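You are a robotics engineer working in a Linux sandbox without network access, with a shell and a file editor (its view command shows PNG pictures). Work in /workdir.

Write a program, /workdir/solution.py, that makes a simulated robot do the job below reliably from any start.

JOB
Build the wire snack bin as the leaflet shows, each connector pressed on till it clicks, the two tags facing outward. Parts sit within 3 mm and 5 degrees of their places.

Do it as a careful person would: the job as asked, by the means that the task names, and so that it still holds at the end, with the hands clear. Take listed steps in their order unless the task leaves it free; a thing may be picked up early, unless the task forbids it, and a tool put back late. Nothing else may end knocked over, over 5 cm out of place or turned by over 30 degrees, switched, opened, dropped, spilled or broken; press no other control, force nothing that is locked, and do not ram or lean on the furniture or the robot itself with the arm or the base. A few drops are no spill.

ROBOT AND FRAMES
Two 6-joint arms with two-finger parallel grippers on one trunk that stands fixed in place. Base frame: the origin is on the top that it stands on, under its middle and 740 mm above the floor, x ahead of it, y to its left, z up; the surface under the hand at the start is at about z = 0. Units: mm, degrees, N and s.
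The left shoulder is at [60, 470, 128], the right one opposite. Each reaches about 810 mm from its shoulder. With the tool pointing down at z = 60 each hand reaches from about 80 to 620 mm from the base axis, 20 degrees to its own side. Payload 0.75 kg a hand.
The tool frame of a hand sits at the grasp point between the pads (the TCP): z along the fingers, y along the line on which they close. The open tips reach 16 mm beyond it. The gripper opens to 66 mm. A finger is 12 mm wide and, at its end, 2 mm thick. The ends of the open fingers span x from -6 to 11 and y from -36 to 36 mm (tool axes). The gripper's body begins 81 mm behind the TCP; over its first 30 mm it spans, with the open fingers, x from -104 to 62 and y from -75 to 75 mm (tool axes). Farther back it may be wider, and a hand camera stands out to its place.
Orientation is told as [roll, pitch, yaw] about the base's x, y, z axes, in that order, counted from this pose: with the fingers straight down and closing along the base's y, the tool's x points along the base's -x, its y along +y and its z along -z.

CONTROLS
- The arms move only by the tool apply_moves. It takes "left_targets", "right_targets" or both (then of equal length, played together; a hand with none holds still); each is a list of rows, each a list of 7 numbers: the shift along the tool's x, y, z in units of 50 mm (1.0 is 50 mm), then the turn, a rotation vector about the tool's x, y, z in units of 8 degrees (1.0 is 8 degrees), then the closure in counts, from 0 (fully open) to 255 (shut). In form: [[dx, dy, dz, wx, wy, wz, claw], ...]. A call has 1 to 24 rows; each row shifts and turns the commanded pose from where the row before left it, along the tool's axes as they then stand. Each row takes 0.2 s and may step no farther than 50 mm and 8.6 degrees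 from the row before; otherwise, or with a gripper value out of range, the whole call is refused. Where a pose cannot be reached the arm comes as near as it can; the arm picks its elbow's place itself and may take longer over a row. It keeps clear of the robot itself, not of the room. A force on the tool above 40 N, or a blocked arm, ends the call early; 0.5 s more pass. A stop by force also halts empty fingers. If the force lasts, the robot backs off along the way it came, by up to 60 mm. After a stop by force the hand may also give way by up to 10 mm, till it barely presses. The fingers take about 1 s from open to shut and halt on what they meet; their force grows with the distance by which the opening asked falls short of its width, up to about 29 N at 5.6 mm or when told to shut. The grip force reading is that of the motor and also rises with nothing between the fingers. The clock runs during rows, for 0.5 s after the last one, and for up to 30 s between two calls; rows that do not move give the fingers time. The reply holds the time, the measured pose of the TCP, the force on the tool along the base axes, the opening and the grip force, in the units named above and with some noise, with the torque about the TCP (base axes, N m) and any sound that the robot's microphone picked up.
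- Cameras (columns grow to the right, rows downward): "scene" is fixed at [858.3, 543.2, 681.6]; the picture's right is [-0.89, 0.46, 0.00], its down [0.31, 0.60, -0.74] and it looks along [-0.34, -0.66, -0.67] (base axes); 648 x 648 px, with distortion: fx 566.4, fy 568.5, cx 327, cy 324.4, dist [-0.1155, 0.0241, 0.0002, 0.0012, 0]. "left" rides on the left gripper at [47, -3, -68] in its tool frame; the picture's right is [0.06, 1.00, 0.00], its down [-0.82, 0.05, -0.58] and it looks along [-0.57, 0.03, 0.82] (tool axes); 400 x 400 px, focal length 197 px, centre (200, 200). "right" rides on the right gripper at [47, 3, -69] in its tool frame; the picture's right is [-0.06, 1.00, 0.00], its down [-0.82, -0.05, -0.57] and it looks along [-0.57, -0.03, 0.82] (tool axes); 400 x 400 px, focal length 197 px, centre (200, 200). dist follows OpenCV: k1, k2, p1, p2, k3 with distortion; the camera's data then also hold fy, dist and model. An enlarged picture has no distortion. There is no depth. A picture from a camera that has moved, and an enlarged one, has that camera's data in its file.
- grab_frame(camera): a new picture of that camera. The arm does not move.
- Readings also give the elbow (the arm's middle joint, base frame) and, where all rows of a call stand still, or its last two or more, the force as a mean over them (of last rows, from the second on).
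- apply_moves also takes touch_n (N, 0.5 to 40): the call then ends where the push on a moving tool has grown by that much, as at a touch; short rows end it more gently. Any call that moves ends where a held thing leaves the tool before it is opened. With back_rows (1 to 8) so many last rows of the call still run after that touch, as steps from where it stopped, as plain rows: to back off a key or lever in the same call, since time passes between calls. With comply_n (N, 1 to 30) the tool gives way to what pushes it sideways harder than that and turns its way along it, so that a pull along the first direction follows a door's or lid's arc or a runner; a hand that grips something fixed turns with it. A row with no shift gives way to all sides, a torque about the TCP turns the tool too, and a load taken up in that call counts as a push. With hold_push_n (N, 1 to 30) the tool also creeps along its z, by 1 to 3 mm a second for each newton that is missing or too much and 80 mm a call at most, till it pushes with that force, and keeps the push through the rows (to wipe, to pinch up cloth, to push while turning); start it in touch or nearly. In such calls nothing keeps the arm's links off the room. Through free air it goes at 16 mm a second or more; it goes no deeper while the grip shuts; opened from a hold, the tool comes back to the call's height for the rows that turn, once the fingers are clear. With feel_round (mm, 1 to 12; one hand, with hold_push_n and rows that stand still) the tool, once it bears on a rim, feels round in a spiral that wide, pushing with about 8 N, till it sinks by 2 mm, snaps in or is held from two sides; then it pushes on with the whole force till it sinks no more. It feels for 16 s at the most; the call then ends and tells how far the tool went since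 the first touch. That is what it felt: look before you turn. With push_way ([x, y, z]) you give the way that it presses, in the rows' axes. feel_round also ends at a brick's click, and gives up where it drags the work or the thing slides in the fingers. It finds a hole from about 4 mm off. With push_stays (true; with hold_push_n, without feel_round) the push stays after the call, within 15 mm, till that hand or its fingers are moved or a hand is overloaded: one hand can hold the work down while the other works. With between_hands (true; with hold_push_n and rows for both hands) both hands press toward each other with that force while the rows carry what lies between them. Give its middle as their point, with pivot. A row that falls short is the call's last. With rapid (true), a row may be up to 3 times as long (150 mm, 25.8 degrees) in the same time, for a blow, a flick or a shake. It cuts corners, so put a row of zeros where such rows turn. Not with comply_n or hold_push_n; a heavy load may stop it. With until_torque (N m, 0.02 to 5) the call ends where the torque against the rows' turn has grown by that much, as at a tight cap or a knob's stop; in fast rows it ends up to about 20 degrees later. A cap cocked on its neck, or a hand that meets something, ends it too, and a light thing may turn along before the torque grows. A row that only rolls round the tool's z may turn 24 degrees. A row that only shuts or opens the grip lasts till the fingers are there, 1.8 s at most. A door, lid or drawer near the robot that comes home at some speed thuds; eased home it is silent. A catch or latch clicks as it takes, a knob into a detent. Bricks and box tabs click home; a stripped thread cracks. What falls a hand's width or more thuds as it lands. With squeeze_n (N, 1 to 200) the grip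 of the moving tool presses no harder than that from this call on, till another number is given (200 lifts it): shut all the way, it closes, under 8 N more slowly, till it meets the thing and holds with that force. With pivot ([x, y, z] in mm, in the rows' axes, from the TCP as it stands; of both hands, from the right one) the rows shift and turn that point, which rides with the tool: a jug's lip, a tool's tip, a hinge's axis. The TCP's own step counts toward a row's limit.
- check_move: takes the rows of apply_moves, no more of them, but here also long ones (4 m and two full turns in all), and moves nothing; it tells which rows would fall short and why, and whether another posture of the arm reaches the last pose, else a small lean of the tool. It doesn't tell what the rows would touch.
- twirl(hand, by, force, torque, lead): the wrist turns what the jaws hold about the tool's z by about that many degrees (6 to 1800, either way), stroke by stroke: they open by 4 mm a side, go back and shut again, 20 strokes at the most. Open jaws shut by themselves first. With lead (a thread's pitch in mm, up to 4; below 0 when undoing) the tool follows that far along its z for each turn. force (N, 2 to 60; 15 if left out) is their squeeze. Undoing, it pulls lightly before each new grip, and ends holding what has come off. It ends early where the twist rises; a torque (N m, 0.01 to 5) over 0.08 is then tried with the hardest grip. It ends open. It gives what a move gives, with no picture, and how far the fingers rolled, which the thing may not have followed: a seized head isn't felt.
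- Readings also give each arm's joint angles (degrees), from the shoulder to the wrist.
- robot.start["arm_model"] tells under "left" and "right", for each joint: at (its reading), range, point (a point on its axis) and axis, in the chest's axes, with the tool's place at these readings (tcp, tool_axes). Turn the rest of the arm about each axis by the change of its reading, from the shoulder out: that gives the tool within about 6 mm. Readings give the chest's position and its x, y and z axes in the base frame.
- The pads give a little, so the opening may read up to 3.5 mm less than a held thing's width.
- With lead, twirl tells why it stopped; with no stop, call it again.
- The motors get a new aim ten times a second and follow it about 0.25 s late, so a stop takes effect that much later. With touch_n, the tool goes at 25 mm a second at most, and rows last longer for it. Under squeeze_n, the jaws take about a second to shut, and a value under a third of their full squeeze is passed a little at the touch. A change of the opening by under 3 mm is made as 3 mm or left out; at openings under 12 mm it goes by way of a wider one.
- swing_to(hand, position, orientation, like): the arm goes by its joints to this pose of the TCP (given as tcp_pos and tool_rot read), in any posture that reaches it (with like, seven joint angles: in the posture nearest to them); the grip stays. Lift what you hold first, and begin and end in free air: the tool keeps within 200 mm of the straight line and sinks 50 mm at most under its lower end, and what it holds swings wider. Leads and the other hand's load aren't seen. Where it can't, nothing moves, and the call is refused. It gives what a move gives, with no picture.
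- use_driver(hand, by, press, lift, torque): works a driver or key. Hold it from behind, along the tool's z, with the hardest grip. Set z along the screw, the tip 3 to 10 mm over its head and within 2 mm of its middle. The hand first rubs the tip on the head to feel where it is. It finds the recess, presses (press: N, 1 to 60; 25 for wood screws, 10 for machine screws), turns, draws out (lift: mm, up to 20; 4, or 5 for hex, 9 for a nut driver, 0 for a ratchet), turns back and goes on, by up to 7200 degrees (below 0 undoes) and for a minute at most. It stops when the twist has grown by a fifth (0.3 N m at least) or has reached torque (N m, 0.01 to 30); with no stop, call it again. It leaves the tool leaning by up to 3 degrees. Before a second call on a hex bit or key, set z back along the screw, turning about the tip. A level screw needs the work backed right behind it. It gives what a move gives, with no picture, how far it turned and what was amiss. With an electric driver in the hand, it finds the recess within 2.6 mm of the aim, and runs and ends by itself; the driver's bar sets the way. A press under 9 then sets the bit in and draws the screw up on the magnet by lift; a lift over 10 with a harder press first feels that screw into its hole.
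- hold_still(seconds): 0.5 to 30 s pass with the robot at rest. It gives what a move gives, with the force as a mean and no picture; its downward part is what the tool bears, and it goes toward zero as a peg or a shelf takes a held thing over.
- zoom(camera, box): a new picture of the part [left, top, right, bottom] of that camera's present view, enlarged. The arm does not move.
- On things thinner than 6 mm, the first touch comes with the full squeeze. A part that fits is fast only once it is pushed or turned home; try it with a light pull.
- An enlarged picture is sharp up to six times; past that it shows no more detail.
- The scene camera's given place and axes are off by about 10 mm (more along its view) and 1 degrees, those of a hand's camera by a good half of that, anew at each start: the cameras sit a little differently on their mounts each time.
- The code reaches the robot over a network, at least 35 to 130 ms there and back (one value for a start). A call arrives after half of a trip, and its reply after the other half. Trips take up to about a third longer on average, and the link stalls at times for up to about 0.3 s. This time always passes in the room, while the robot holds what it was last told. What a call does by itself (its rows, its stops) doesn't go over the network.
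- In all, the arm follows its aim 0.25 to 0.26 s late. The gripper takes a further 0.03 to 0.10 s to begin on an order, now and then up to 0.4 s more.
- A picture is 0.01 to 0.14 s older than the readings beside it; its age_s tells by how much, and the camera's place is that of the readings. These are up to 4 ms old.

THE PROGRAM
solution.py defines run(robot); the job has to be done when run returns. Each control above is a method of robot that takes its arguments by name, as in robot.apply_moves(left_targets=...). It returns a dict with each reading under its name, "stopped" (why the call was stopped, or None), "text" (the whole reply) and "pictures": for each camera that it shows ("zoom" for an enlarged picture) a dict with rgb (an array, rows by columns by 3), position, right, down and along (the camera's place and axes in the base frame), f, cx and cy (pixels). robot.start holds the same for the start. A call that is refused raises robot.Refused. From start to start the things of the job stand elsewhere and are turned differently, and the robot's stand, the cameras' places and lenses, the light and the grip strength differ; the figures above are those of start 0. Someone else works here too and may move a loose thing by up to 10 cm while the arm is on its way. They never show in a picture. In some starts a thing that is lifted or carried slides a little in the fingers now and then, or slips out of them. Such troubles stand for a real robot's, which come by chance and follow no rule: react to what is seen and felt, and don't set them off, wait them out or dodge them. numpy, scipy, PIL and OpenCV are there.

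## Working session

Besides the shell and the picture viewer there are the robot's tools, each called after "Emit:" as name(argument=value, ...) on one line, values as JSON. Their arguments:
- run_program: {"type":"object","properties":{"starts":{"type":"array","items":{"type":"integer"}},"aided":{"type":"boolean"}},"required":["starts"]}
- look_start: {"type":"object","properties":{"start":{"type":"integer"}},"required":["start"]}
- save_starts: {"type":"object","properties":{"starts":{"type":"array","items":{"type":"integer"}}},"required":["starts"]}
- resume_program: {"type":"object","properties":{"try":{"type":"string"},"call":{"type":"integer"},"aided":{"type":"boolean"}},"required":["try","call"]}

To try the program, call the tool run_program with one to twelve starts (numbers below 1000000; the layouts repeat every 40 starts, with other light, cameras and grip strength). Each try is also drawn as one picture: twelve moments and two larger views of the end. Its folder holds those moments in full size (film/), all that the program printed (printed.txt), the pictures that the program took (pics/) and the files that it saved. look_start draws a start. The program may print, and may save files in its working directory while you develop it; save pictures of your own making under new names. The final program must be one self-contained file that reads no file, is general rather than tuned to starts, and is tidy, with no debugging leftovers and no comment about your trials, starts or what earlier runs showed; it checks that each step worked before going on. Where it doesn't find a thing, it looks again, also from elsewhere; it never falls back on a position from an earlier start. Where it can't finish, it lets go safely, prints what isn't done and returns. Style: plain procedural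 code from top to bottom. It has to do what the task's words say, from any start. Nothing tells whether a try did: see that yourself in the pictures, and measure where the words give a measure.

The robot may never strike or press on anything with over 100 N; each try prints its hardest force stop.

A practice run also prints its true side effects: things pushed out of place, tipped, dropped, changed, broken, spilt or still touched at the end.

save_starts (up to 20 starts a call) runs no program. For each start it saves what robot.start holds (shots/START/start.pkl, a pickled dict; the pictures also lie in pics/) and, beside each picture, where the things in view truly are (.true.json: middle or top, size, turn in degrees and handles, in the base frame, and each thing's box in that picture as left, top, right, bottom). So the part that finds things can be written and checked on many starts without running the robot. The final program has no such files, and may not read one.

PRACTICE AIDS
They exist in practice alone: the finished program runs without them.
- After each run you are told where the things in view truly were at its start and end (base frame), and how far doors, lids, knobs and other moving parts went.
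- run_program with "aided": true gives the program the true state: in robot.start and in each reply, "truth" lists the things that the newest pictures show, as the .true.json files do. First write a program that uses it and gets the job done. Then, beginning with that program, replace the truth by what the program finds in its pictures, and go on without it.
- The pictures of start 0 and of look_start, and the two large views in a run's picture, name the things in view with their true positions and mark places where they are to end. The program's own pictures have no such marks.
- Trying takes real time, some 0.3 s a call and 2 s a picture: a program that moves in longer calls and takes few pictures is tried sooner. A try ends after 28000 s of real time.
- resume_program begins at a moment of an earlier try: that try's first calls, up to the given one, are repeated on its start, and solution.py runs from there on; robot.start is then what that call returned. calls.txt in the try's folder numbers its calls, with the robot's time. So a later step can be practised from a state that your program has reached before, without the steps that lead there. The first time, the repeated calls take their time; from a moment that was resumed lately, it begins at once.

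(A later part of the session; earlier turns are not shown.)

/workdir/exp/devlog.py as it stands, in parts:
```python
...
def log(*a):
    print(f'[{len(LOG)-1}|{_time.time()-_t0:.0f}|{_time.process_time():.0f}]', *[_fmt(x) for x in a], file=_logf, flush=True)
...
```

Emit:
run_program(starts=[4,15,11,19,7,18], aided=true)

```text
start 4: the program ran to its end; ended at 651 s after 609 calls; force stops 0; side effects: none; picture: runs/025_start4/film.png
truly, at the start (base frame, mm): wire bin floor middle [440.0, 185.0, 10.0], turned -2.0 degrees; wire grid middle [590.0, -91.0, 67.0], turned 107.0 degrees; wire grid middle [554.0, -102.0, 67.0], turned 107.0 degrees; wire grid middle [519.0, -112.0, 67.0], turned 107.0 degrees; wire grid middle [484.0, -123.0, 67.0], turned 107.0 degrees; wire grid middle [448.0, -133.0, 67.0], turned 107.0 degrees; wire grid middle [413.0, -144.0, 67.0], turned 107.0 degrees; wire grid middle [377.0, -155.0, 67.0], turned 107.0 degrees; sweet tag middle [375.0, 455.0, 36.0], turned 90.0 degrees; salty tag middle [375.0, 365.0, 36.0], turned 90.0 degrees; slotted connector middle [599.0, 339.0, 19.0], turned 11.0 degrees; slotted connector middle [612.0, 419.0, 17.0], turned 35.0 degrees; slotted connector middle [538.0, 361.0, 19.0], turned -97.0 degrees; slotted connector middle [505.0, 450.0, 19.0], turned 165.0 degrees; slotted connector middle [436.0, 342.0, 19.0], turned 169.0 degrees; slotted connector middle [435.0, 450.0, 19.0], turned -145.0 degrees
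truly, at the end (base frame, mm): wire bin floor middle [436.0, 186.0, 10.0], turned -3.0 degrees; wire grid middle [617.0, -88.0, 67.0], turned 105.0 degrees; wire grid middle [439.0, -362.0, 2.0], turned 68.0 degrees; wire grid middle [436.0, 186.0, 63.0], turned 178.0 degrees; wire grid middle [561.0, 180.0, 63.0], turned 87.0 degrees; wire grid middle [312.0, 193.0, 63.0], turned -83.0 degrees; wire grid middle [495.0, 121.0, 63.0], turned 97.0 degrees; wire grid middle [371.0, 127.0, 63.0], turned 177.0 degrees; sweet tag middle [375.0, 455.0, 36.0], turned 90.0 degrees; salty tag middle [375.0, 365.0, 36.0], turned 90.0 degrees; slotted connector middle [599.0, 339.0, 19.0], turned 11.0 degrees; slotted connector middle [612.0, 419.0, 17.0], turned 35.0 degrees; slotted connector middle [538.0, 361.0, 19.0], turned -97.0 degrees; slotted connector middle [505.0, 450.0, 19.0], turned 165.0 degrees; slotted connector middle [436.0, 342.0, 19.0], turned 169.0 degrees; slotted connector middle [435.0, 450.0, 19.0], turned -145.0 degrees
Setback: the grid is not where it should be.
solution.py:1797: UserWarning: Gimbal lock detected. Setting third angle to zero since it is not possible to uniquely determine all angles.
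  step = plan(room, thing, seat)
Setback: the grid is not where it should be.
Setback: the right arm was stopped: stopped in row 11 (right hand): the held thing left the tool; the commanded pose is now the measured one.
Setback: a grid is not to be found.
Setback: a grid is not to be found.
Setback: a grid is not to be found.
Setback: a grid is not to be found.
Setback: a grid is not to be found.

start 15: the program ran to its end; ended at 1126 s after 1001 calls; force stops 0; side effects: none; picture: runs/025_start15/film.png
truly, at the start (base frame, mm): wire bin floor middle [448.0, 116.0, 10.0], turned -167.0 degrees; wire grid middle [606.0, -196.0, 67.0], turned 97.0 degrees; wire grid middle [569.0, -200.0, 67.0], turned 97.0 degrees; wire grid middle [533.0, -205.0, 67.0], turned 97.0 degrees; wire grid middle [496.0, -209.0, 67.0], turned 97.0 degrees; wire grid middle [459.0, -213.0, 67.0], turned 97.0 degrees; wire grid middle [422.0, -218.0, 67.0], turned 97.0 degrees; wire grid middle [386.0, -222.0, 67.0], turned 97.0 degrees; sweet tag middle [375.0, 405.0, 36.0], turned 90.0 degrees; salty tag middle [375.0, 315.0, 36.0], turned 90.0 degrees; slotted connector middle [512.0, 461.0, 16.0], turned -65.0 degrees; slotted connector middle [602.0, 348.0, 19.0], turned 161.0 degrees; slotted connector middle [517.0, 335.0, 19.0], turned -12.0 degrees; slotted connector middle [505.0, 400.0, 19.0], turned 165.0 degrees; slotted connector middle [456.0, 342.0, 19.0], turned -18.0 degrees; slotted connector middle [437.0, 425.0, 19.0], turned -171.0 degrees
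truly, at the end (base frame, mm): wire bin floor middle [461.0, 68.0, 10.0], turned -171.0 degrees; wire grid middle [387.0, 596.0, 58.0], turned -160.0 degrees; wire grid middle [390.0, 118.0, 63.0], turned -81.0 degrees; wire grid middle [584.0, 87.0, 63.0], turned -81.0 degrees; wire grid middle [461.0, 68.0, 63.0], turned 84.0 degrees; wire grid middle [337.0, 49.0, 63.0], turned 84.0 degrees; wire grid middle [532.0, 15.0, 63.0], turned 84.0 degrees; wire grid middle [408.0, -3.0, 63.0], turned 76.0 degrees; sweet tag middle [375.0, 405.0, 36.0], turned 90.0 degrees; salty tag middle [375.0, 315.0, 36.0], turned 90.0 degrees; slotted connector middle [512.0, 461.0, 16.0], turned -65.0 degrees; slotted connector middle [602.0, 348.0, 19.0], turned 161.0 degrees; slotted connector middle [517.0, 335.0, 19.0], turned -12.0 degrees; slotted connector middle [505.0, 400.0, 19.0], turned 165.0 degrees; slotted connector middle [456.0, 342.0, 19.0], turned -18.0 degrees; slotted connector middle [399.0, 475.0, 10.0], turned -98.0 degrees
Setback: the grid is not where it should be.
Setback: the grid is not where it should be.
Setback: the grid is not where it should be.
Setback: the grid does not go onto its seat.
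Setback: the grid does not go onto its seat.
Setback: the grid is not where it should be.
Setback: the grid is not where it should be.

start 11: the program ran to its end; ended at 1318 s after 1185 calls; force stops 0; side effects: none; picture: runs/025_start11/film.png
truly, at the start (base frame, mm): wire bin floor middle [469.0, 41.0, 10.0], turned -17.0 degrees; wire grid middle [590.0, -186.0, 67.0], turned 106.0 degrees; wire grid middle [555.0, -196.0, 67.0], turned 106.0 degrees; wire grid middle [519.0, -207.0, 67.0], turned 106.0 degrees; wire grid middle [483.0, -217.0, 67.0], turned 106.0 degrees; wire grid middle [448.0, -227.0, 67.0], turned 106.0 degrees; wire grid middle [412.0, -237.0, 67.0], turned 106.0 degrees; wire grid middle [377.0, -247.0, 67.0], turned 106.0 degrees; sweet tag middle [375.0, 355.0, 36.0], turned 90.0 degrees; salty tag middle [358.0, 210.0, 11.0], turned -46.0 degrees; slotted connector middle [529.0, 209.0, 16.0], turned 91.0 degrees; slotted connector middle [614.0, 385.0, 16.0], turned 107.0 degrees; slotted connector middle [505.0, 270.0, 19.0], turned 140.0 degrees; slotted connector middle [506.0, 366.0, 19.0], turned -157.0 degrees; slotted connector middle [441.0, 283.0, 19.0], turned -137.0 degrees; slotted connector middle [419.0, 354.0, 19.0], turned -129.0 degrees
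truly, at the end (base frame, mm): wire bin floor middle [439.0, 65.0, 10.0], turned -18.0 degrees; wire grid middle [360.0, 26.0, 63.0], turned -107.0 degrees; wire grid middle [479.0, -14.0, 63.0], turned 162.0 degrees; wire grid middle [439.0, 65.0, 63.0], turned -16.0 degrees; wire grid middle [320.0, 104.0, 63.0], turned 83.0 degrees; wire grid middle [558.0, 26.0, 63.0], turned 83.0 degrees; wire grid middle [399.0, 145.0, 63.0], turned 72.0 degrees; wire grid middle [518.0, 105.0, 63.0], turned 162.0 degrees; sweet tag middle [361.0, 26.0, 112.0], turned -17.0 degrees; salty tag middle [478.0, -13.0, 112.0], turned -19.0 degrees; slotted connector middle [459.0, 125.0, 116.0], turned 72.0 degrees; slotted connector middle [340.0, 164.0, 116.0], turned 72.0 degrees; slotted connector middle [420.0, 6.0, 116.0], turned 162.0 degrees; slotted connector middle [538.0, -33.0, 116.0], turned -108.0 degrees; slotted connector middle [301.0, 45.0, 116.0], turned 162.0 degrees; slotted connector middle [577.0, 86.0, 116.0], turned -18.0 degrees

start 19: the program ran to its end; ended at 1327 s after 1162 calls; force stops 0; side effects: none; picture: runs/025_start19/film.png
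truly, at the start (base frame, mm): wire bin floor middle [500.0, -51.0, 10.0], turned -178.0 degrees; wire grid middle [594.0, -290.0, 67.0], turned 98.0 degrees; wire grid middle [557.0, -295.0, 67.0], turned 98.0 degrees; wire grid middle [520.0, -300.0, 67.0], turned 98.0 degrees; wire grid middle [484.0, -305.0, 67.0], turned 98.0 degrees; wire grid middle [447.0, -310.0, 67.0], turned 98.0 degrees; wire grid middle [410.0, -316.0, 67.0], turned 98.0 degrees; wire grid middle [374.0, -321.0, 67.0], turned 98.0 degrees; sweet tag middle [368.0, 367.0, 36.0], turned 89.0 degrees; salty tag middle [366.0, 277.0, 36.0], turned 89.0 degrees; slotted connector middle [595.0, 269.0, 19.0], turned 37.0 degrees; slotted connector middle [606.0, 345.0, 16.0], turned 25.0 degrees; slotted connector middle [480.0, 246.0, 19.0], turned 180.0 degrees; slotted connector middle [486.0, 332.0, 19.0], turned 22.0 degrees; slotted connector middle [426.0, 280.0, 19.0], turned -171.0 degrees; slotted connector middle [428.0, 334.0, 19.0], turned -83.0 degrees
truly, at the end (base frame, mm): wire bin floor middle [472.0, -70.0, 10.0], turned -168.0 degrees; wire grid middle [519.0, 4.0, 63.0], turned -77.0 degrees; wire grid middle [397.0, -23.0, 63.0], turned 12.0 degrees; wire grid middle [594.0, -44.0, 63.0], turned 102.0 degrees; wire grid middle [472.0, -71.0, 63.0], turned -65.0 degrees; wire grid middle [350.0, -97.0, 63.0], turned 102.0 degrees; wire grid middle [546.0, -118.0, 63.0], turned -78.0 degrees; wire grid middle [424.0, -145.0, 63.0], turned 12.0 degrees; sweet tag middle [517.0, 4.0, 112.0], turned -167.0 degrees; salty tag middle [397.0, -22.0, 112.0], turned -168.0 degrees; slotted connector middle [458.0, -9.0, 116.0], turned 12.0 degrees; slotted connector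 middle [581.0, 17.0, 116.0], turned 12.0 degrees; slotted connector middle [336.0, -36.0, 116.0], turned -168.0 degrees; slotted connector middle [363.0, -158.0, 116.0], turned 12.0 degrees; slotted connector middle [485.0, -131.0, 116.0], turned -167.0 degrees; slotted connector middle [607.0, -105.0, 116.0], turned -78.0 degrees
Setback: the tag is not where it should be.

start 7: the program ran to its end; ended at 1383 s after 1302 calls; force stops 0; side effects: none; picture: runs/025_start7/film.png
truly, at the start (base frame, mm): wire bin floor middle [478.0, 51.0, 10.0], turned -162.0 degrees; wire grid middle [589.0, -199.0, 67.0], turned 89.0 degrees; wire grid middle [552.0, -198.0, 67.0], turned 89.0 degrees; wire grid middle [515.0, -197.0, 67.0], turned 89.0 degrees; wire grid middle [478.0, -197.0, 67.0], turned 89.0 degrees; wire grid middle [441.0, -196.0, 67.0], turned 89.0 degrees; wire grid middle [404.0, -196.0, 67.0], turned 89.0 degrees; wire grid middle [367.0, -195.0, 67.0], turned 89.0 degrees; sweet tag middle [375.0, 355.0, 36.0], turned 90.0 degrees; salty tag middle [420.0, 418.0, 6.0], turned 6.0 degrees; slotted connector middle [585.0, 231.0, 19.0], turned -86.0 degrees; slotted connector middle [352.0, 237.0, 19.0], turned 134.0 degrees; slotted connector middle [504.0, 232.0, 19.0], turned 107.0 degrees; slotted connector middle [502.0, 329.0, 19.0], turned 79.0 degrees; slotted connector middle [424.0, 274.0, 19.0], turned 20.0 degrees; slotted connector middle [435.0, 350.0, 19.0], turned -145.0 degrees
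truly, at the end (base frame, mm): wire bin floor middle [482.0, 49.0, 10.0], turned -160.0 degrees; wire grid middle [520.0, 129.0, 63.0], turned -160.0 degrees; wire grid middle [402.0, 87.0, 63.0], turned 110.0 degrees; wire grid middle [600.0, 92.0, 63.0], turned 110.0 degrees; wire grid middle [482.0, 50.0, 63.0], turned -70.0 degrees; wire grid middle [364.0, 8.0, 63.0], turned 110.0 degrees; wire grid middle [562.0, 12.0, 63.0], turned -70.0 degrees; wire grid middle [444.0, -30.0, 63.0], turned 20.0 degrees; sweet tag middle [375.0, 355.0, 36.0], turned 90.0 degrees; salty tag middle [420.0, 418.0, 6.0], turned 6.0 degrees; slotted connector middle [385.0, -51.0, 116.0], turned -71.0 degrees; slotted connector middle [519.0, 549.0, 10.0], turned 9.0 degrees; slotted connector middle [504.0, 232.0, 19.0], turned 107.0 degrees; slotted connector middle [503.0, -9.0, 116.0], turned 20.0 degrees; slotted connector middle [424.0, 274.0, 19.0], turned 20.0 degrees; slotted connector middle [435.0, 350.0, 19.0], turned -145.0 degrees
Setback: the grid is not where it should be.
solution.py:1797: UserWarning: Gimbal lock detected. Setting third angle to zero since it is not possible to uniquely determine all angles.
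  step = plan(room, thing, seat)
solution.py:1669: UserWarning: Gimbal lock detected. Setting third angle to zero since it is not possible to uniquely determine all angles.
  travel(room, giver, joints_for(giver.side, step.place @ inverse(giver.grip)))
Setback: the connector does not go onto its seat.
Setback: the connector does not go onto its seat.
Setback: the connector does not go onto its seat.
Setback: the connector does not go onto its seat.
Setback: the connector does not go onto its seat.
Setback: the connector does not go onto its seat.
Setback: the connector does not go onto its seat.

start 18: the program ran to its end; ended at 562 s after 409 calls; force stops 0; side effects: none; picture: runs/025_start18/film.png
truly, at the start (base frame, mm): wire bin floor middle [515.0, -6.0, 10.0], turned -113.0 degrees; wire grid middle [598.0, -281.0, 67.0], turned 87.0 degrees; wire grid middle [561.0, -279.0, 67.0], turned 87.0 degrees; wire grid middle [524.0, -277.0, 67.0], turned 87.0 degrees; wire grid middle [487.0, -274.0, 67.0], turned 87.0 degrees; wire grid middle [450.0, -272.0, 67.0], turned 87.0 degrees; wire grid middle [413.0, -270.0, 67.0], turned 87.0 degrees; wire grid middle [376.0, -268.0, 67.0], turned 87.0 degrees; sweet tag middle [375.0, 355.0, 36.0], turned 90.0 degrees; salty tag middle [375.0, 265.0, 36.0], turned 90.0 degrees; slotted connector middle [581.0, 234.0, 19.0], turned -106.0 degrees; slotted connector middle [575.0, 350.0, 19.0], turned 115.0 degrees; slotted connector middle [505.0, 270.0, 19.0], turned 140.0 degrees; slotted connector middle [505.0, 350.0, 19.0], turned 165.0 degrees; slotted connector middle [435.0, 270.0, 19.0], turned -170.0 degrees; slotted connector middle [435.0, 350.0, 19.0], turned -145.0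 degrees
truly, at the end (base frame, mm): wire bin floor middle [513.0, -13.0, 10.0], turned -114.0 degrees; wire grid middle [597.0, -280.0, 67.0], turned 85.0 degrees; wire grid middle [560.0, -277.0, 67.0], turned 85.0 degrees; wire grid middle [524.0, -274.0, 67.0], turned 85.0 degrees; wire grid middle [487.0, -271.0, 67.0], turned 86.0 degrees; wire grid middle [450.0, -268.0, 67.0], turned 86.0 degrees; wire grid middle [488.0, -508.0, 58.0], turned -4.0 degrees; wire grid middle [542.0, -95.0, 63.0], turned 66.0 degrees; sweet tag middle [375.0, 355.0, 36.0], turned 90.0 degrees; salty tag middle [375.0, 265.0, 36.0], turned 90.0 degrees; slotted connector middle [581.0, 234.0, 19.0], turned -106.0 degrees; slotted connector middle [575.0, 350.0, 19.0], turned 115.0 degrees; slotted connector middle [505.0, 270.0, 19.0], turned 140.0 degrees; slotted connector middle [505.0, 350.0, 19.0], turned 165.0 degrees; slotted connector middle [435.0, 270.0, 19.0], turned -170.0 degrees; slotted connector middle [435.0, 350.0, 19.0], turned -145.0 degrees
Setback: the grid does not go onto its seat.
Setback: the grid is not where it should be.
Setback: the grid is not where it should be.
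Setback: the grid is not where it should be.
Setback: the grid is not where it should be.
Setback: a grid does not sit right.
Setback: the grid is not where it should be.
```

View /workdir/runs/025_start11/film.png

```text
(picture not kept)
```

```bash
cd /workdir; cat > tmp/ctx.sh <<'P'
#!/bin/bash
# usage: ctx.sh RUNDIR FROM TO [width]: log lines between those call numbers
awk -F'[][|]' -v a=$2 -v b=$3 '/^\[/{n=$2} n>=a && n<=b' runs/$1/log.txt | grep -v -e 'connector?' | sed -E 's/^\[([0-9]+)\|[0-9]+\|[0-9]+\]/\1/; s/, /,/g; s/travel (left|right) ([0-9]+) spare ([-0-9.]+) goal \[[^]]*\]/travel \1 \2 \3/' | cut -c1-${4:-200}
P
chmod +x tmp/ctx.sh; for s in 4 15 18 7 19; do echo == $s; grep -h -e SETBACK -e FORGET runs/025_start$s/log.txt | cut -c1-110; done; tmp/ctx.sh 025_start18 100 300
```

```text
== 4
[129|292|45] SETBACK the grid is not where it should be
[139|314|47] FORGET grid [553.2, -105.8, 65.3, 0.9, -0.3, 106.1]
[460|809|74] SETBACK the grid is not where it should be
[487|850|79] SETBACK the right arm was stopped: stopped in row 11 (right hand): the held thing left the tool; 
[487|850|79] FORGET grid [375.5, -330.3, 342.2, 52.2, -27.8, 78.7]
[513|883|84] SETBACK a grid is not to be found
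[537|908|89] SETBACK a grid is not to be found
[561|932|94] SETBACK a grid is not to be found
[585|955|99] SETBACK a grid is not to be found
[609|979|104] SETBACK a grid is not to be found
== 15
[511|880|55] SETBACK the grid is not where it should be
[621|1125|75] SETBACK the grid is not where it should be
[719|1327|92] SETBACK the grid is not where it should be
[816|1523|111] SETBACK the grid does not go onto its seat
[921|1735|130] SETBACK the grid does not go onto its seat
[956|1786|137] SETBACK the grid is not where it should be
[989|1832|144] SETBACK the grid is not where it should be
[999|1876|144] FORGET grid [393.3, 594.4, 97.6, -2.6, -40.0, -159.2]
== 18
[227|449|39] SETBACK the grid does not go onto its seat
[257|500|43] SETBACK the grid is not where it should be
[285|551|48] SETBACK the grid is not where it should be
[313|612|53] SETBACK the grid is not where it should be
[341|668|57] SETBACK the grid is not where it should be
[351|688|59] SETBACK a grid does not sit right
[390|750|64] SETBACK the grid is not where it should be
[407|777|64] FORGET grid [506.5, -514.3, 62.6, 0.2, 24.1, -5.3]
== 7
[236|410|38] SETBACK the grid is not where it should be
[778|1267|76] SETBACK the connector does not go onto its seat
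[855|1383|81] SETBACK the connector does not go onto its seat
[923|1480|86] SETBACK the connector does not go onto its seat
[992|1578|91] SETBACK the connector does not go onto its seat
[1068|1692|100] SETBACK the connector does not go onto its seat
[1189|1866|108] SETBACK the connector does not go onto its seat
[1283|1986|112] SETBACK the connector does not go onto its seat
[1300|2007|112] FORGET connector [539.8, 541.4, 18.7, -32.6, 28.9, -44.6]
== 19
[1002|1565|93] SETBACK the tag is not where it should be
113   seen floor 782 0.97 [517.4,-9.6,0.2,0.2,0.1,-113.7] ['off',[2.4,-2.6,-9.8],'yaw',-113.74,-113.0,'tilt',0.22,0]
113   seen grid 178 0.98 [549.1,-91.5,62.8,-0.1,-0.2,66.3] ['off',[2.1,-2.5,-0.2],'yaw',66.29,67.0,'tilt',0.21,0]
113   grip change [-0.3,0.3,-1.0,-0.2,0.3,0.0] [[-0.1,-0.0,-0.1,-0.0,0.0,0.0],[2.5,-2.2,1.1,-0.1,-0.1,0.2],[1.6,0.1,-2.1,-0.1,-0.2,0.0]]
113   lowered 1.62 [-0.4,-0.3,-0.4] 0.1
120   seen floor 1001 0.97 [517.3,-9.6,-0.3,0.2,0.1,-113.8] ['off',[2.3,-2.6,-10.3],'yaw',-113.79,-113.0,'tilt',0.27,0]
120   seated grid 228 0.97 [-0.4,-0.3,-0.6] 0.14 ['off',[2.0,-2.5,-0.8],'yaw',-113.74,67.0,'tilt',0.32,0]
120 CHECKPOINT grid
120 plan grid cost 5.39 of 9 [[414.0,-272.5,66.9,-0.2,-0.2,86.3],['right',26,[-11.2,0.0,49.5,180.0,0.0,180.0]],['left',229,[56.0,16.3,5.0,-180.0,73.0,90.0]],[599.4,22.4,63.0,-118.4,-89.8,-175.3]]
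120 STEP pick grid right
120 travel right 2 2.33 [413.0,-284.1,161.4,-179.8,0.2,-93.7]
124   seen rack 1443 0.88 [487.3,-277.1,0.8,0.2,-0.2,-3.7] None
124   seen grid 221 0.96 [413.3,-272.7,67.8,-0.2,0.1,86.6] ['off',[1.3,-2.7,0.8],'yaw',86.57,86.0,'tilt',0.21,0]
130   shut 1.2 for 1.8 [-0.5,-0.2,1.3]
134 plan grid cost 4.35 of 8 [['right',26,[-11.0,-0.0,48.2,180.0,0.0,180.0]],['left',229,[56.0,16.3,5.0,-180.0,73.0,90.0]],[599.4,22.4,63.0,-118.4,-89.8,-175.3]]
134 STEP hand over grid right
134 travel right 1 1.81 [419.6,13.5,303.2,137.0,51.7,-146.2]
138   slid? [250,0.34] [232,0.63] [-5.6,-0.2,21.0,-0.6,13.0,-0.2]
138   seen grid 232 0.63 [424.8,45.3,289.1,36.9,-44.6,42.4] ['off',[-0.2,-23.7,12.1],'yaw',42.4,43.0,'tilt',55.32,55]
138   grip change [-4.5,0.6,15.3,0.6,8.6,-0.3] [[-0.1,0.0,0.0,-0.0,-0.0,-0.0],[-0.2,0.9,-0.2,-0.0,0.2,-0.2],[-0.6,0.2,-1.0,-0.1,-0.1,0.0]]
138 travel left 1 2.49 [403.6,75.4,364.1,129.3,24.8,105.3]
142   slid? [199,0.74] [196,0.8] [0.0,0.2,-0.0,-0.5,0.1,0.0]
142   seen grid 196 0.8 [427.8,48.4,290.1,35.9,-44.5,42.6] ['off',[1.8,-20.6,12.1],'yaw',42.57,43.0,'tilt',54.72,55]
142   grip change [2.0,-1.0,-2.0,-0.9,0.3,0.1] [[0.0,-0.0,-0.1,0.0,0.0,0.0],[-4.0,-4.3,-0.3,0.5,-0.5,-0.2],[-0.9,-0.1,-0.0,0.0,-0.0,0.0]]
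152   shut 2.8 for 3.0 [-3.2,0.5,0.6]
156 travel right 1 2.04 [350.0,-500.0,290.0,-180.0,40.0,-112.0]
158 plan grid cost 2.75 of 8 [['left',229,[56.0,13.2,5.0,-180.0,73.0,90.0]],[599.4,22.4,63.0,-118.4,-89.8,-175.3]]
158 STEP fit grid left
158 travel left 2 9.6 [619.0,23.2,163.0,89.8,-0.0,83.3]
161   seen floor 273 0.94 [517.7,-8.6,0.4,0.1,0.1,-113.7] ['off',[2.7,-1.6,-9.6],'yaw',-113.7,-113.0,'tilt',0.13,0]
161   seen grid 72 0.86 [644.7,45.7,118.1,71.8,-89.0,-5.9] ['off',[4.7,0.7,11.1],'yaw',-5.91,-39.0,'tilt',89.68,90]
161   grip change [11.4,-2.6,-24.7,-0.0,0.4,-0.7] [[0.3,-0.1,0.2,-0.0,0.0,0.0],[-1.0,-0.5,-1.3,0.1,0.1,0.2]]
171   seen floor 420 0.96 [517.7,-8.7,1.0,-0.1,0.2,-113.8] ['off',[2.7,-1.7,-9.0],'yaw',-113.75,-113.0,'tilt',0.24,0]
171   slid? [56,0.79] [101,0.45] [11.4,-0.8,12.0,-2.0,-12.8,0.6]
171   seen grid 56 0.79 [601.2,27.1,88.0,97.6,-88.9,-31.4] ['off',[8.2,6.1,10.0],'yaw',-31.42,-21.0,'tilt',90.15,90]
171   grip change [-1.1,0.8,-4.6,-0.1,-0.1,-1.3] [[0.2,-0.0,0.0,-0.0,0.0,0.0],[-1.1,-0.4,-0.4,0.1,0.1,0.2]]
183   seen floor 402 0.97 [517.7,-8.6,1.1,-0.1,0.2,-113.7] ['off',[2.7,-1.6,-8.9],'yaw',-113.74,-113.0,'tilt',0.23,0]
183   seen grid 63 0.87 [604.9,30.6,90.8,51.9,-87.9,14.2] ['off',[9.9,9.6,11.8],'yaw',14.22,-16.0,'tilt',88.67,90]
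183   grip change [1.9,0.8,-5.1,-0.7,1.4,-1.7] [[0.2,0.0,0.0,-0.0,0.0,0.0],[-1.4,-0.1,-1.1,0.1,0.0,0.2]]
183   lowered 24.1 [-9.0,1.0,26.6] 2.18
193   seen floor 392 0.96 [517.5,-9.0,0.9,-0.1,0.2,-113.8] ['off',[2.5,-2.0,-9.1],'yaw',-113.77,-113.0,'tilt',0.21,0]
193   slid? [59,0.78] [70,0.49] [0.2,2.2,10.0,-0.8,-7.6,2.3]
193   seen grid 59 0.78 [604.7,29.9,88.6,33.3,-89.4,33.1] ['off',[11.7,14.9,9.6],'yaw',33.09,-102.0,'tilt',89.52,91]
193   grip change [-2.7,0.2,-4.5,-0.4,0.6,-0.6] [[0.1,0.1,-0.0,-0.0,0.0,0.0],[-0.5,-0.2,-0.8,0.1,-0.0,0.1]]
205   seen floor 383 0.95 [515.7,-13.1,0.9,0.2,0.2,-114.0] ['off',[2.7,-2.1,-9.1],'yaw',-114.0,-114.0,'tilt',0.31,0]
205   slid? [81,0.62] [70,0.33] [4.5,1.6,7.2,-1.2,8.6,-0.2]
205   seen grid 81 0.62 [607.1,33.5,84.5,179.2,-81.0,-113.7] ['off',[15.1,22.5,3.5],'yaw',-113.66,-141.0,'tilt',98.96,92]
205   grip change [-6.3,-0.7,-10.1,-0.9,-9.0,-0.2] [[0.2,0.1,0.0,-0.0,0.0,0.0],[-0.5,-0.1,-1.3,0.1,0.0,-0.0]]
205   lowered 26.49 [-17.5,2.4,19.9] 8.74
209   seen floor 422 0.94 [515.3,-14.6,0.9,0.3,0.3,-114.5] ['off',[2.3,-1.6,-9.1],'yaw',-114.47,-114.0,'tilt',0.37,0]
209   slid? [55,0.62] [43,0.37] [12.9,-2.3,12.8,-1.5,10.5,1.6]
209   seen grid 55 0.62 [601.6,24.4,75.4,-177.9,-86.1,-116.0] ['off',[17.6,29.4,-10.6],'yaw',-115.96,91.0,'tilt',93.87,84]
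209   grip change [-9.6,-0.9,-7.3,0.1,-3.5,-0.1] [[0.3,0.1,-0.1,-0.0,0.0,0.0],[-1.0,-0.4,-1.6,0.1,0.0,0.0]]
224   seen floor 441 0.91 [515.3,-15.0,0.7,0.2,0.3,-114.5] ['off',[2.3,-2.0,-9.3],'yaw',-114.48,-114.0,'tilt',0.35,0]
224   slid? [50,0.64] [95,0.46] [6.8,-1.4,-4.1,-3.7,-19.7,1.1]
224   seen grid 50 0.64 [599.4,19.6,67.3,-10.5,-85.6,76.9] ['off',[18.4,32.6,-25.7],'yaw',76.86,88.0,'tilt',85.68,80]
224   grip change [-12.5,-0.4,-3.7,0.8,4.5,0.7] [[0.2,0.0,-0.1,-0.0,0.0,0.0],[-1.5,-0.6,-1.2,0.1,0.1,0.2]]
224   lowered 17.47 [-4.2,-0.6,3.2] 4.75
227 SETBACK the grid does not go onto its seat
227 CHECKPOINT setback
229 travel left 1 3.0 [350.0,500.0,290.0,180.0,40.0,112.0]
232 search floor scene [[326,0.95,[511.5,-13.2,0.1,-114.4]],[154,0.67,[533.0,-21.7,-0.0,-114.4]],[153,0.68,[538.4,-2.5,-0.4,-114.4]]]
235   seen floor 781 0.85 [515.2,-15.9,-0.6,0.3,0.2,-114.4] ['off',[2.2,-2.9,-10.6],'yaw',-114.38,-114.0,'tilt',0.36,0]
235   seated grid 85 0.94 [-1.5,-1.7,2.9] 2.28 ['off',[3.5,-2.8,1.6],'yaw',-114.61,66.0,'tilt',2.34,2]
235 travel right 1 22.31 [571.0,-212.6,203.3,-146.4,3.7,-17.9]
239   seen floor 834 0.78 [514.3,-14.5,-1.5,-0.6,0.7,-114.8] ['off',[1.3,-1.5,-11.5],'yaw',-114.84,-114.0,'tilt',0.89,0]
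239   seated grid 194 0.83 [0.1,-1.4,-0.4] 1.56 ['off',[2.6,-2.9,-0.7],'yaw',-114.76,66.0,'tilt',1.62,2]
240   there? grid 150 0.99 [450.6,-272.5,66.7,0.0,-0.1,85.3]
241   there? grid 66 1.0 [487.6,-275.5,66.2,0.0,0.1,85.2]
242   there? grid 14 0.93 [524.5,-278.7,65.6,-0.1,-0.4,85.1]
243   there? grid 23 0.91 [562.2,-280.6,65.7,1.7,-0.8,85.2]
244   there? grid 47 1.0 [598.6,-284.7,65.6,0.1,-0.3,85.1]
245   there? connector 48 1.0 [577.6,349.3,15.7,-1.0,2.9,-20.7]
246   there? connector 48 1.0 [507.0,268.9,17.1,-0.3,2.3,-1.4]
247   there? connector 48 1.0 [507.9,348.8,18.3,-1.1,2.4,-30.6]
248   there? connector 57 0.93 [436.2,269.5,17.3,3.6,-1.1,56.9]
249   there? connector 68 0.91 [435.7,350.7,15.0,1.3,1.1,34.9]
250   there? connector 57 0.82 [582.3,233.7,21.9,21.1,-14.0,70.7]
252 plan grid cost 5.11 of 8 [['left',209,[79.0,18.1,60.9,-163.4,70.6,109.5]],[597.8,15.3,63.2,-0.0,-0.2,65.5]]
252 STEP fit grid left
252 travel right 1 23.27 [350.0,-500.0,290.0,-180.0,40.0,-112.0]
253 travel left 1 8.44 [597.0,123.8,168.3,-164.0,70.6,174.5]
257   seen floor 449 0.98 [515.2,-14.6,0.7,0.4,0.2,-114.5] ['off',[2.2,-1.6,-9.3],'yaw',-114.48,-114.0,'tilt',0.44,0]
257   slid? [56,0.59] [55,0.22] [-4.9,-3.1,12.6,0.7,-0.4,2.0]
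257   seen grid 56 0.59 [581.2,47.8,120.0,1.0,6.0,64.4] ['off',[-4.8,-17.2,-24.0],'yaw',64.36,70.0,'tilt',6.11,5]
257 SETBACK the grid is not where it should be
257 CHECKPOINT setback
257 travel left 1 4.86 [350.0,500.0,290.0,180.0,40.0,112.0]
260 search floor scene [[348,0.99,[512.6,-13.3,0.1,-114.4]],[141,0.64,[537.0,-24.7,-0.0,-114.4]],[138,0.65,[521.8,5.7,0.1,-114.4]]]
263   seen floor 758 0.89 [515.3,-15.3,-1.0,0.3,0.2,-114.5] ['off',[2.3,-2.3,-11.0],'yaw',-114.45,-114.0,'tilt',0.38,0]
263   seated grid 67 0.85 [-0.3,-2.2,-10.4] 1.28 ['off',[2.7,-2.8,-12.0],'yaw',-114.64,66.0,'tilt',1.31,2]
263 travel right 1 23.85 [407.3,-147.2,182.0,-141.6,10.5,-104.1]
267   seen floor 945 0.77 [514.9,-15.8,0.2,0.0,-0.1,-114.4] ['off',[1.9,-2.8,-9.8],'yaw',-114.36,-114.0,'tilt',0.06,0]
267   seated grid 210 0.89 [0.0,-1.8,-0.5] 2.04 ['off',[2.4,-2.3,-0.3],'yaw',-114.43,66.0,'tilt',2.24,2]
268   there? grid 165 0.99 [449.7,-273.2,64.3,-0.0,-0.0,85.3]
269   there? grid 144 0.99 [486.6,-276.8,63.5,-0.0,0.0,85.3]
270   there? grid 122 0.98 [524.0,-279.5,63.3,-0.0,-0.4,85.2]
271   there? grid 52 0.88 [562.0,-280.5,63.9,0.8,1.3,85.0]
272   there? grid 52 1.0 [598.4,-285.0,63.9,0.1,-0.3,85.1]
273   there? connector 48 1.0 [576.9,350.4,12.7,-1.4,2.5,-20.7]
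274   there? connector 48 1.0 [506.4,269.3,14.8,-0.5,2.9,1.1]
275   there? connector 55 0.89 [506.5,350.2,14.8,-1.8,1.8,-32.6]
276   there? connector 48 1.0 [436.0,269.5,15.6,2.5,-0.5,52.9]
277   there? connector 65 0.91 [434.9,351.3,12.2,1.3,1.6,34.9]
278   there? connector 58 0.81 [582.1,234.0,19.2,21.6,-12.6,66.9]
280 plan grid cost 5.27 of 8 [['left',209,[79.0,18.1,60.9,-163.4,70.6,109.5]],[597.7,15.8,63.2,-0.2,-0.0,65.6]]
280 STEP fit grid left
280 travel right 1 24.64 [350.0,-500.0,290.0,-180.0,40.0,-112.0]
281 travel left 1 8.56 [596.6,124.8,168.0,-163.2,70.8,175.3]
285   seen floor 440 0.97 [515.4,-14.9,0.5,0.1,0.1,-114.5] ['off',[2.4,-1.9,-9.5],'yaw',-114.47,-114.0,'tilt',0.09,0]
285   slid? [68,0.4] [55,0.47] [2.2,-5.5,15.4,0.7,1.5,-0.2]
285   seen grid 55 0.47 [583.7,45.1,133.3,1.8,-2.0,66.1] ['off',[-1.3,-21.9,-12.7],'yaw',66.11,71.0,'tilt',2.68,5]
285 SETBACK the grid is not where it should be
285 CHECKPOINT setback
285 travel left 2 8.2 [350.0,500.0,290.0,180.0,40.0,112.0]
288 search floor scene [[347,0.99,[515.6,-14.9,-0.0,-114.4]],[148,0.66,[524.7,4.5,0.0,-114.4]],[174,0.73,[520.6,-12.5,0.1,-114.3]]]
291   seen floor 752 0.92 [515.3,-16.3,-1.0,0.1,0.2,-114.5] ['off',[2.3,-3.3,-11.0],'yaw',-114.47,-114.0,'tilt',0.19,0]
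291   seated grid 62 0.95 [0.4,-2.3,-11.4] 1.47 ['off',[2.1,-3.9,-12.7],'yaw',-114.62,66.0,'tilt',1.45,2]
291 travel right 2 35.76 [454.4,-108.1,141.6,-138.7,-0.5,-102.5]
295   seen floor 891 0.83 [515.2,-16.0,0.3,0.1,-0.0,-114.4] ['off',[2.2,-3.0,-9.7],'yaw',-114.35,-114.0,'tilt',0.06,0]
295   seated grid 211 0.92 [-0.0,-1.8,-0.6] 2.02 ['off',[2.5,-2.7,-0.1],'yaw',-114.41,66.0,'tilt',2.24,2]
296   there? grid 165 0.98 [449.6,-273.6,62.8,-0.0,-0.0,85.4]
297   there? grid 145 0.98 [486.7,-276.5,62.7,-0.1,-0.0,85.3]
298   there? grid 124 0.98 [524.0,-279.4,62.8,-0.0,-0.4,85.2]
299   there? grid 80 0.97 [561.5,-281.7,63.0,0.1,-0.2,85.1]
300   there? grid 51 1.0 [597.9,-286.0,62.4,0.1,-0.3,85.1]
```

```bash
cd /workdir; tmp/ctx.sh 025_start4 118 142 170 | grep -v connector; echo; tmp/ctx.sh 025_start4 440 490 190 | grep -v -e 'there?' -e 'seen floor' -e seated
```

```text
129   seen floor 697 0.92 [437.6,183.1,0.2,-0.1,0.2,176.6] ['off',[-0.4,-2.9,-9.8],'yaw',176.56,-3.0,'tilt',0.26,0]
129   slid? [163,0.6] [135,0.38] [-0.0,-3.0,-2.6,-3.3,-0.1,1.2]
129   seen grid 163 0.6 [371.7,124.1,61.9,-0.7,0.5,176.5] ['off',[-1.3,-2.9,-1.1],'yaw',176.45,177.0,'tilt',0.89,1]
129 SETBACK the grid is not where it should be
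129 CHECKPOINT setback
131 travel left 2 3.0 [350.0,500.0,290.0,180.0,40.0,112.0]
134 search floor scene [[339,1.0,[438.6,183.6,-0.1,176.3]],[169,0.72,[436.0,159.5,-0.1,176.3]],[166,0.73,[439.9,206.3,-0.1,176.3]]]
135   there? grid 110 1.0 [410.8,-146.9,64.1,-0.3,0.0,106.2]
136   there? grid 88 0.99 [445.7,-136.9,64.1,-0.2,-0.3,106.1]
137   there? grid 88 0.99 [481.3,-126.5,64.0,-0.2,-0.3,106.1]
138   there? grid 88 0.98 [517.2,-116.1,64.5,-0.2,-0.2,106.2]
139   there? grid 84 0.6 [553.2,-105.8,65.3,0.9,-0.3,106.1]
139 FORGET grid [553.2,-105.8,65.3,0.9,-0.3,106.1]
140   there? grid 30 1.0 [588.7,-95.4,65.9,-0.1,-0.3,106.2]

453   shut 2.9 for 3.0 [-1.4,-1.3,-0.4]
456 plan grid cost 2.58 of 8 [['right',104,[5.8,14.6,56.0,-90.0,0.0,163.0]],['left',177,[49.5,0.0,-11.2,180.0,90.0,0.0]],[379.1,249.9,62.4,-34.1,-89.9,-149.3]]
456 STEP hand over grid right
456 travel right 1 3.0 [445.8,-78.7,342.8,-124.4,18.0,-99.4]
460   slid? [216,0.56] [247,0.45] [0.4,-2.2,0.2,0.9,-0.5,-7.0]
460   seen grid 216 0.56 [421.9,-63.7,291.0,28.8,-26.1,94.7] ['off',[-2.1,0.3,-0.0],'yaw',94.7,95.0,'tilt',38.09,39]
460 SETBACK the grid is not where it should be
460 CHECKPOINT setback
460 travel right 1 38.0 [350.0,-500.0,290.0,-180.0,40.0,-112.0]
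462 search floor scene [[611,0.95,[437.3,181.9,0.0,176.6]],[204,0.66,[561.0,174.0,0.1,176.6]],[237,0.61,[438.9,203.8,0.0,176.5]]]
485 plan grid cost 2.95 of 8 [['right',104,[5.8,14.6,56.0,-90.0,0.0,163.0]],['left',177,[49.5,0.0,-11.2,180.0,90.0,0.0]],[379.1,249.9,64.0,26.0,-89.6,150.7]]
485 STEP hand over grid right
485 travel right 2 38.0 [445.8,-78.7,342.8,-124.4,18.0,-99.4]
486   TEXT apply_moves ['heard: thud','stopped in row 11 (right hand): the held thing left the tool; the commanded pose is now the measured one']
487 SETBACK the right arm was stopped: stopped in row 11 (right hand): the held thing left the tool; the commanded pose is now the measured one
487 CHECKPOINT setback
487 FORGET grid [375.5,-330.3,342.2,52.2,-27.8,78.7]
487 travel right 1 38.0 [350.0,-500.0,290.0,-180.0,40.0,-112.0]
490 search floor scene [[623,0.96,[435.6,183.0,-0.0,176.5]],[240,0.6,[437.3,205.2,-0.0,176.5]],[324,0.85,[309.3,190.5,-0.1,176.6]]]
```

```bash
cd /workdir; tmp/ctx.sh 025_start15 455 511 190 | grep -v -e 'there?' -e 'seen floor' -e seated; echo; tmp/ctx.sh 025_start7 205 236 190 | grep -v -e 'there?' -e 'seen floor' -e seated; echo;  tmp/ctx.sh 025_start7 700 778 190 | grep -v -e 'there?' -e 'seen floor' -e seated
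```

```text
458 travel right 1 3.0 [350.0,-500.0,290.0,-180.0,40.0,-112.0]
460 plan grid cost 1.05 of 8 [['left',175,[50.6,-0.0,-8.2,-180.0,75.0,0.0]],[371.7,160.3,63.5,-62.5,-89.9,-104.3]]
460 STEP fit grid left
460 travel left 2 5.28 [363.7,192.3,158.1,179.9,-14.9,-166.8]
464   seen grid 125 0.99 [374.2,196.4,110.6,-102.4,-89.4,-64.0] ['off',[0.2,-3.6,0.6],'yaw',-63.99,-35.0,'tilt',90.12,90]
464   grip change [2.8,-0.1,2.8,0.1,-0.1,0.2] [[-0.0,-0.0,0.0,-0.0,0.0,0.0],[0.2,1.6,-0.8,0.1,0.0,-0.1],[-0.2,0.0,0.5,0.1,-0.0,-0.1]]
469   seen grid 92 0.92 [372.3,160.3,85.8,-147.2,-89.6,-19.5] ['off',[0.3,-3.7,-0.2],'yaw',-19.48,8.0,'tilt',90.37,90]
469   grip change [0.0,0.1,0.0,0.0,0.0,-0.0] [[-0.0,-0.0,0.0,-0.0,0.0,-0.0],[0.2,1.8,-0.5,0.1,-0.0,0.1],[0.4,0.3,-0.2,0.2,-0.1,0.0]]
484   seen grid 75 0.89 [372.1,159.6,63.7,-178.1,-89.9,11.2] ['off',[1.1,-4.4,0.7],'yaw',11.23,-30.0,'tilt',90.13,90]
484   grip change [0.3,0.3,-0.1,0.1,0.1,-0.1] [[-0.0,-0.0,0.0,-0.0,0.0,0.0],[1.3,1.7,-0.9,0.1,-0.1,-0.0],[-0.2,0.4,0.3,0.1,-0.1,0.0]]
484   lowered 0.29 [-0.2,0.5,-0.5] 0.25
491 CHECKPOINT grid
491 plan grid cost 5.07 of 9 [[605.0,-200.8,65.1,0.0,-0.6,96.8],['right',426,[-48.6,0.0,-8.0,180.0,60.0,180.0]],['left',288,[12.9,0.0,-49.3,0.0,-15.0,0.0]],[493.2,188.3,63.8,179.8,-0.2,-166.
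491 STEP pick grid right
491 travel left 1 2.18 [350.0,500.0,290.0,180.0,40.0,112.0]
493 travel right 1 12.21 [615.4,-287.9,78.8,179.9,60.6,-83.3]
497   seen rack 211 0.84 [494.6,-217.3,-2.1,0.3,-0.0,6.6] None
497   seen grid 184 0.87 [604.8,-203.3,64.2,-0.1,-0.1,96.6] ['off',[-1.2,-7.3,-2.8],'yaw',96.56,97.0,'tilt',0.12,0]
504   shut 1.2 for 1.8 [-0.5,0.1,-0.5]
507 plan grid cost 2.77 of 8 [['right',426,[-48.7,-0.0,-7.5,180.0,60.0,180.0]],['left',288,[12.9,0.0,-49.3,0.0,-15.0,0.0]],[493.2,188.3,63.8,179.8,-0.2,-166.7]]
507 STEP hand over grid right
507 travel right 1 3.0 [430.9,-40.6,318.0,90.0,-65.0,-160.0]
511   slid? [280,0.58] [294,0.58] [0.0,-0.0,-0.1,-0.0,-0.0,-0.0]
511   seen grid 280 0.58 [428.5,-1.6,289.8,151.3,27.7,96.9] ['off',[9.5,-9.6,-12.2],'yaw',96.85,97.0,'tilt',140.92,141]
511 SETBACK the grid is not where it should be
511 CHECKPOINT setback
511 travel right 2 38.0 [350.0,-500.0,290.0,-180.0,40.0,-112.0]

211 CHECKPOINT grid
211 plan grid cost 3.92 of 9 [[483.2,-197.7,65.3,0.1,-0.5,89.3],['right',44,[11.2,0.0,49.5,180.0,0.0,180.0]],['left',304,[-7.9,0.0,-48.6,0.0,-30.0,0.0]],[481.5,50.2,62.9,-180.0,-0.3,107.8]]
211 STEP pick grid right
211 travel right 2 3.0 [483.5,-187.3,159.9,179.9,0.5,-90.7]
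215   seen rack 1200 0.88 [482.8,-197.4,-1.9,0.4,0.1,-0.6] None
215   seen grid 243 0.87 [482.9,-198.4,64.8,0.2,0.2,89.6] ['off',[4.9,-1.4,-2.2],'yaw',89.62,89.0,'tilt',0.26,0]
224   shut 0.9 for 1.8 [-0.5,-1.9,-3.1]
227 plan grid cost 2.87 of 8 [['right',44,[13.1,-0.0,52.6,180.0,0.0,180.0]],['left',304,[-7.9,0.0,-48.6,0.0,-30.0,0.0]],[481.5,50.2,62.9,-180.0,-0.3,107.8]]
227 STEP hand over grid right
227 travel right 2 3.0 [416.7,23.4,327.6,-180.0,60.0,-110.0]
231   slid? [313,0.71] [314,0.7] [-0.7,-0.1,-0.3,0.0,-0.0,-0.0]
231   seen grid 313 0.71 [426.6,58.5,288.8,0.4,-60.4,69.8] ['off',[4.6,-0.5,-4.2],'yaw',69.79,70.0,'tilt',60.44,60]
231   grip change [-1.9,0.5,-2.2,0.2,-0.3,-0.2] [[-0.0,0.0,-0.0,-0.0,-0.0,-0.0],[1.0,2.0,-1.7,-0.2,0.2,0.1],[-0.4,-0.9,0.0,0.1,0.1,-0.1]]
231 travel left 1 12.23 [454.8,137.0,258.2,157.1,-89.5,-86.9]
236   slid? [168,0.54] [210,0.59] [-4.0,0.2,-0.4,0.0,3.2,0.7]
236   seen grid 210 0.59 [424.0,54.9,283.1,-0.5,-58.5,70.9] ['off',[2.0,-4.1,-6.9],'yaw',70.94,70.0,'tilt',58.46,60]
236 SETBACK the grid is not where it should be
236 CHECKPOINT setback
236 travel left 1 3.0 [350.0,500.0,290.0,180.0,40.0,112.0]

705   shut 34.8 for 34.8 [-0.1,0.8,-0.7]
708 plan connector cost 4.28 of 59 [['left',68,[0.1,-0.1,13.7,180.0,0.0,-45.0]],[344.3,71.5,122.2,-0.1,-0.3,-161.8],['left',22,[-5.4,-5.4,9.4,-180.0,50.0,-135.0]],[620.8,30.7,120.7,-0.3,0.1,
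708 STEP fit connector left
708 travel left 2 2.1 [344.3,71.5,191.9,-179.9,-0.3,153.2]
712   slid? [141,0.7] [140,0.71] [0.0,-0.1,0.1,-0.7,-0.7,-0.1]
712   seen connector 140 0.71 [341.1,71.0,179.6,-2.5,0.9,-161.6] ['off',[3.1,1.0,-0.4],'yaw',-161.63,-68.0,'tilt',2.66,2]
712   grip change [0.0,-0.5,0.8,-2.3,1.3,-0.1] [[-0.1,-0.0,0.0,-0.0,0.0,0.0],[0.8,5.1,0.6,0.2,0.0,-0.2],[0.2,0.9,0.6,0.0,0.1,-0.1]]
721   seen connector 146 0.75 [343.3,72.6,138.2,0.5,0.6,-161.9] ['off',[3.3,0.6,-0.8],'yaw',-161.92,-68.0,'tilt',0.78,1]
721   grip change [0.0,0.2,-0.3,0.4,0.7,0.0] [[-0.1,-0.0,0.0,0.0,0.0,0.0],[1.7,2.9,1.2,0.1,-0.1,-0.1],[0.0,2.0,0.3,0.1,0.1,-0.3]]
733   seen connector 127 0.74 [343.1,72.9,128.0,0.7,0.4,-162.2] ['off',[3.1,0.9,-0.0],'yaw',-162.22,-69.0,'tilt',0.76,1]
733   grip change [-0.1,-0.0,0.2,0.4,0.3,0.0] [[-0.0,-0.0,0.0,0.0,0.0,0.0],[1.6,2.1,1.2,0.1,-0.0,-0.1],[0.4,1.6,0.1,0.0,0.1,-0.3]]
733   lowered 5.67 [0.2,-0.8,11.6] 0.92
740   seen connector 137 0.77 [343.9,72.0,139.1,0.1,0.2,-161.6] ['off',[2.9,1.0,0.1],'yaw',-161.61,-68.0,'tilt',0.19,1]
740   grip change [-0.0,0.0,-0.2,0.1,0.1,0.0] [[-0.0,-0.0,0.0,0.0,0.0,0.0],[1.6,2.4,0.5,0.1,-0.1,-0.0],[0.4,1.6,0.1,-0.0,0.1,-0.3]]
756   seen connector 127 0.78 [343.4,71.5,127.6,0.7,-0.2,-161.8] ['off',[3.4,0.5,0.6],'yaw',-161.81,-68.0,'tilt',0.76,1]
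756   grip change [0.0,0.0,0.3,0.1,-0.2,0.0] [[-0.1,-0.0,0.0,0.0,0.0,0.0],[1.0,2.2,2.5,0.1,-0.0,0.0],[0.5,1.6,0.4,-0.0,0.1,-0.2]]
756   lowered 5.58 [0.3,0.4,11.1] 0.75
764   seen connector 139 0.78 [344.1,71.7,137.6,0.0,0.1,-161.6] ['off',[3.1,0.7,-0.4],'yaw',-161.61,-68.0,'tilt',0.08,1]
764   grip change [0.0,0.0,-0.3,0.1,0.1,-0.0] [[-0.1,-0.0,0.0,0.0,0.0,0.0],[1.1,3.0,1.9,0.1,-0.0,-0.1],[0.2,1.5,0.9,0.0,0.1,-0.3]]
777   seen connector 128 0.7 [344.0,72.1,127.3,0.4,0.1,-161.8] ['off',[3.0,1.1,0.3],'yaw',-161.82,-68.0,'tilt',0.38,1]
777   grip change [-0.0,-0.1,0.2,0.1,0.0,0.0] [[-0.0,-0.0,0.1,0.0,0.0,0.0],[1.3,1.6,-0.2,0.1,-0.0,-0.0],[0.7,1.4,-0.5,-0.0,0.0,-0.3]]
777   lowered 5.7 [-0.3,0.1,10.7] 0.4
778 SETBACK the connector does not go onto its seat
778 CHECKPOINT setback
```

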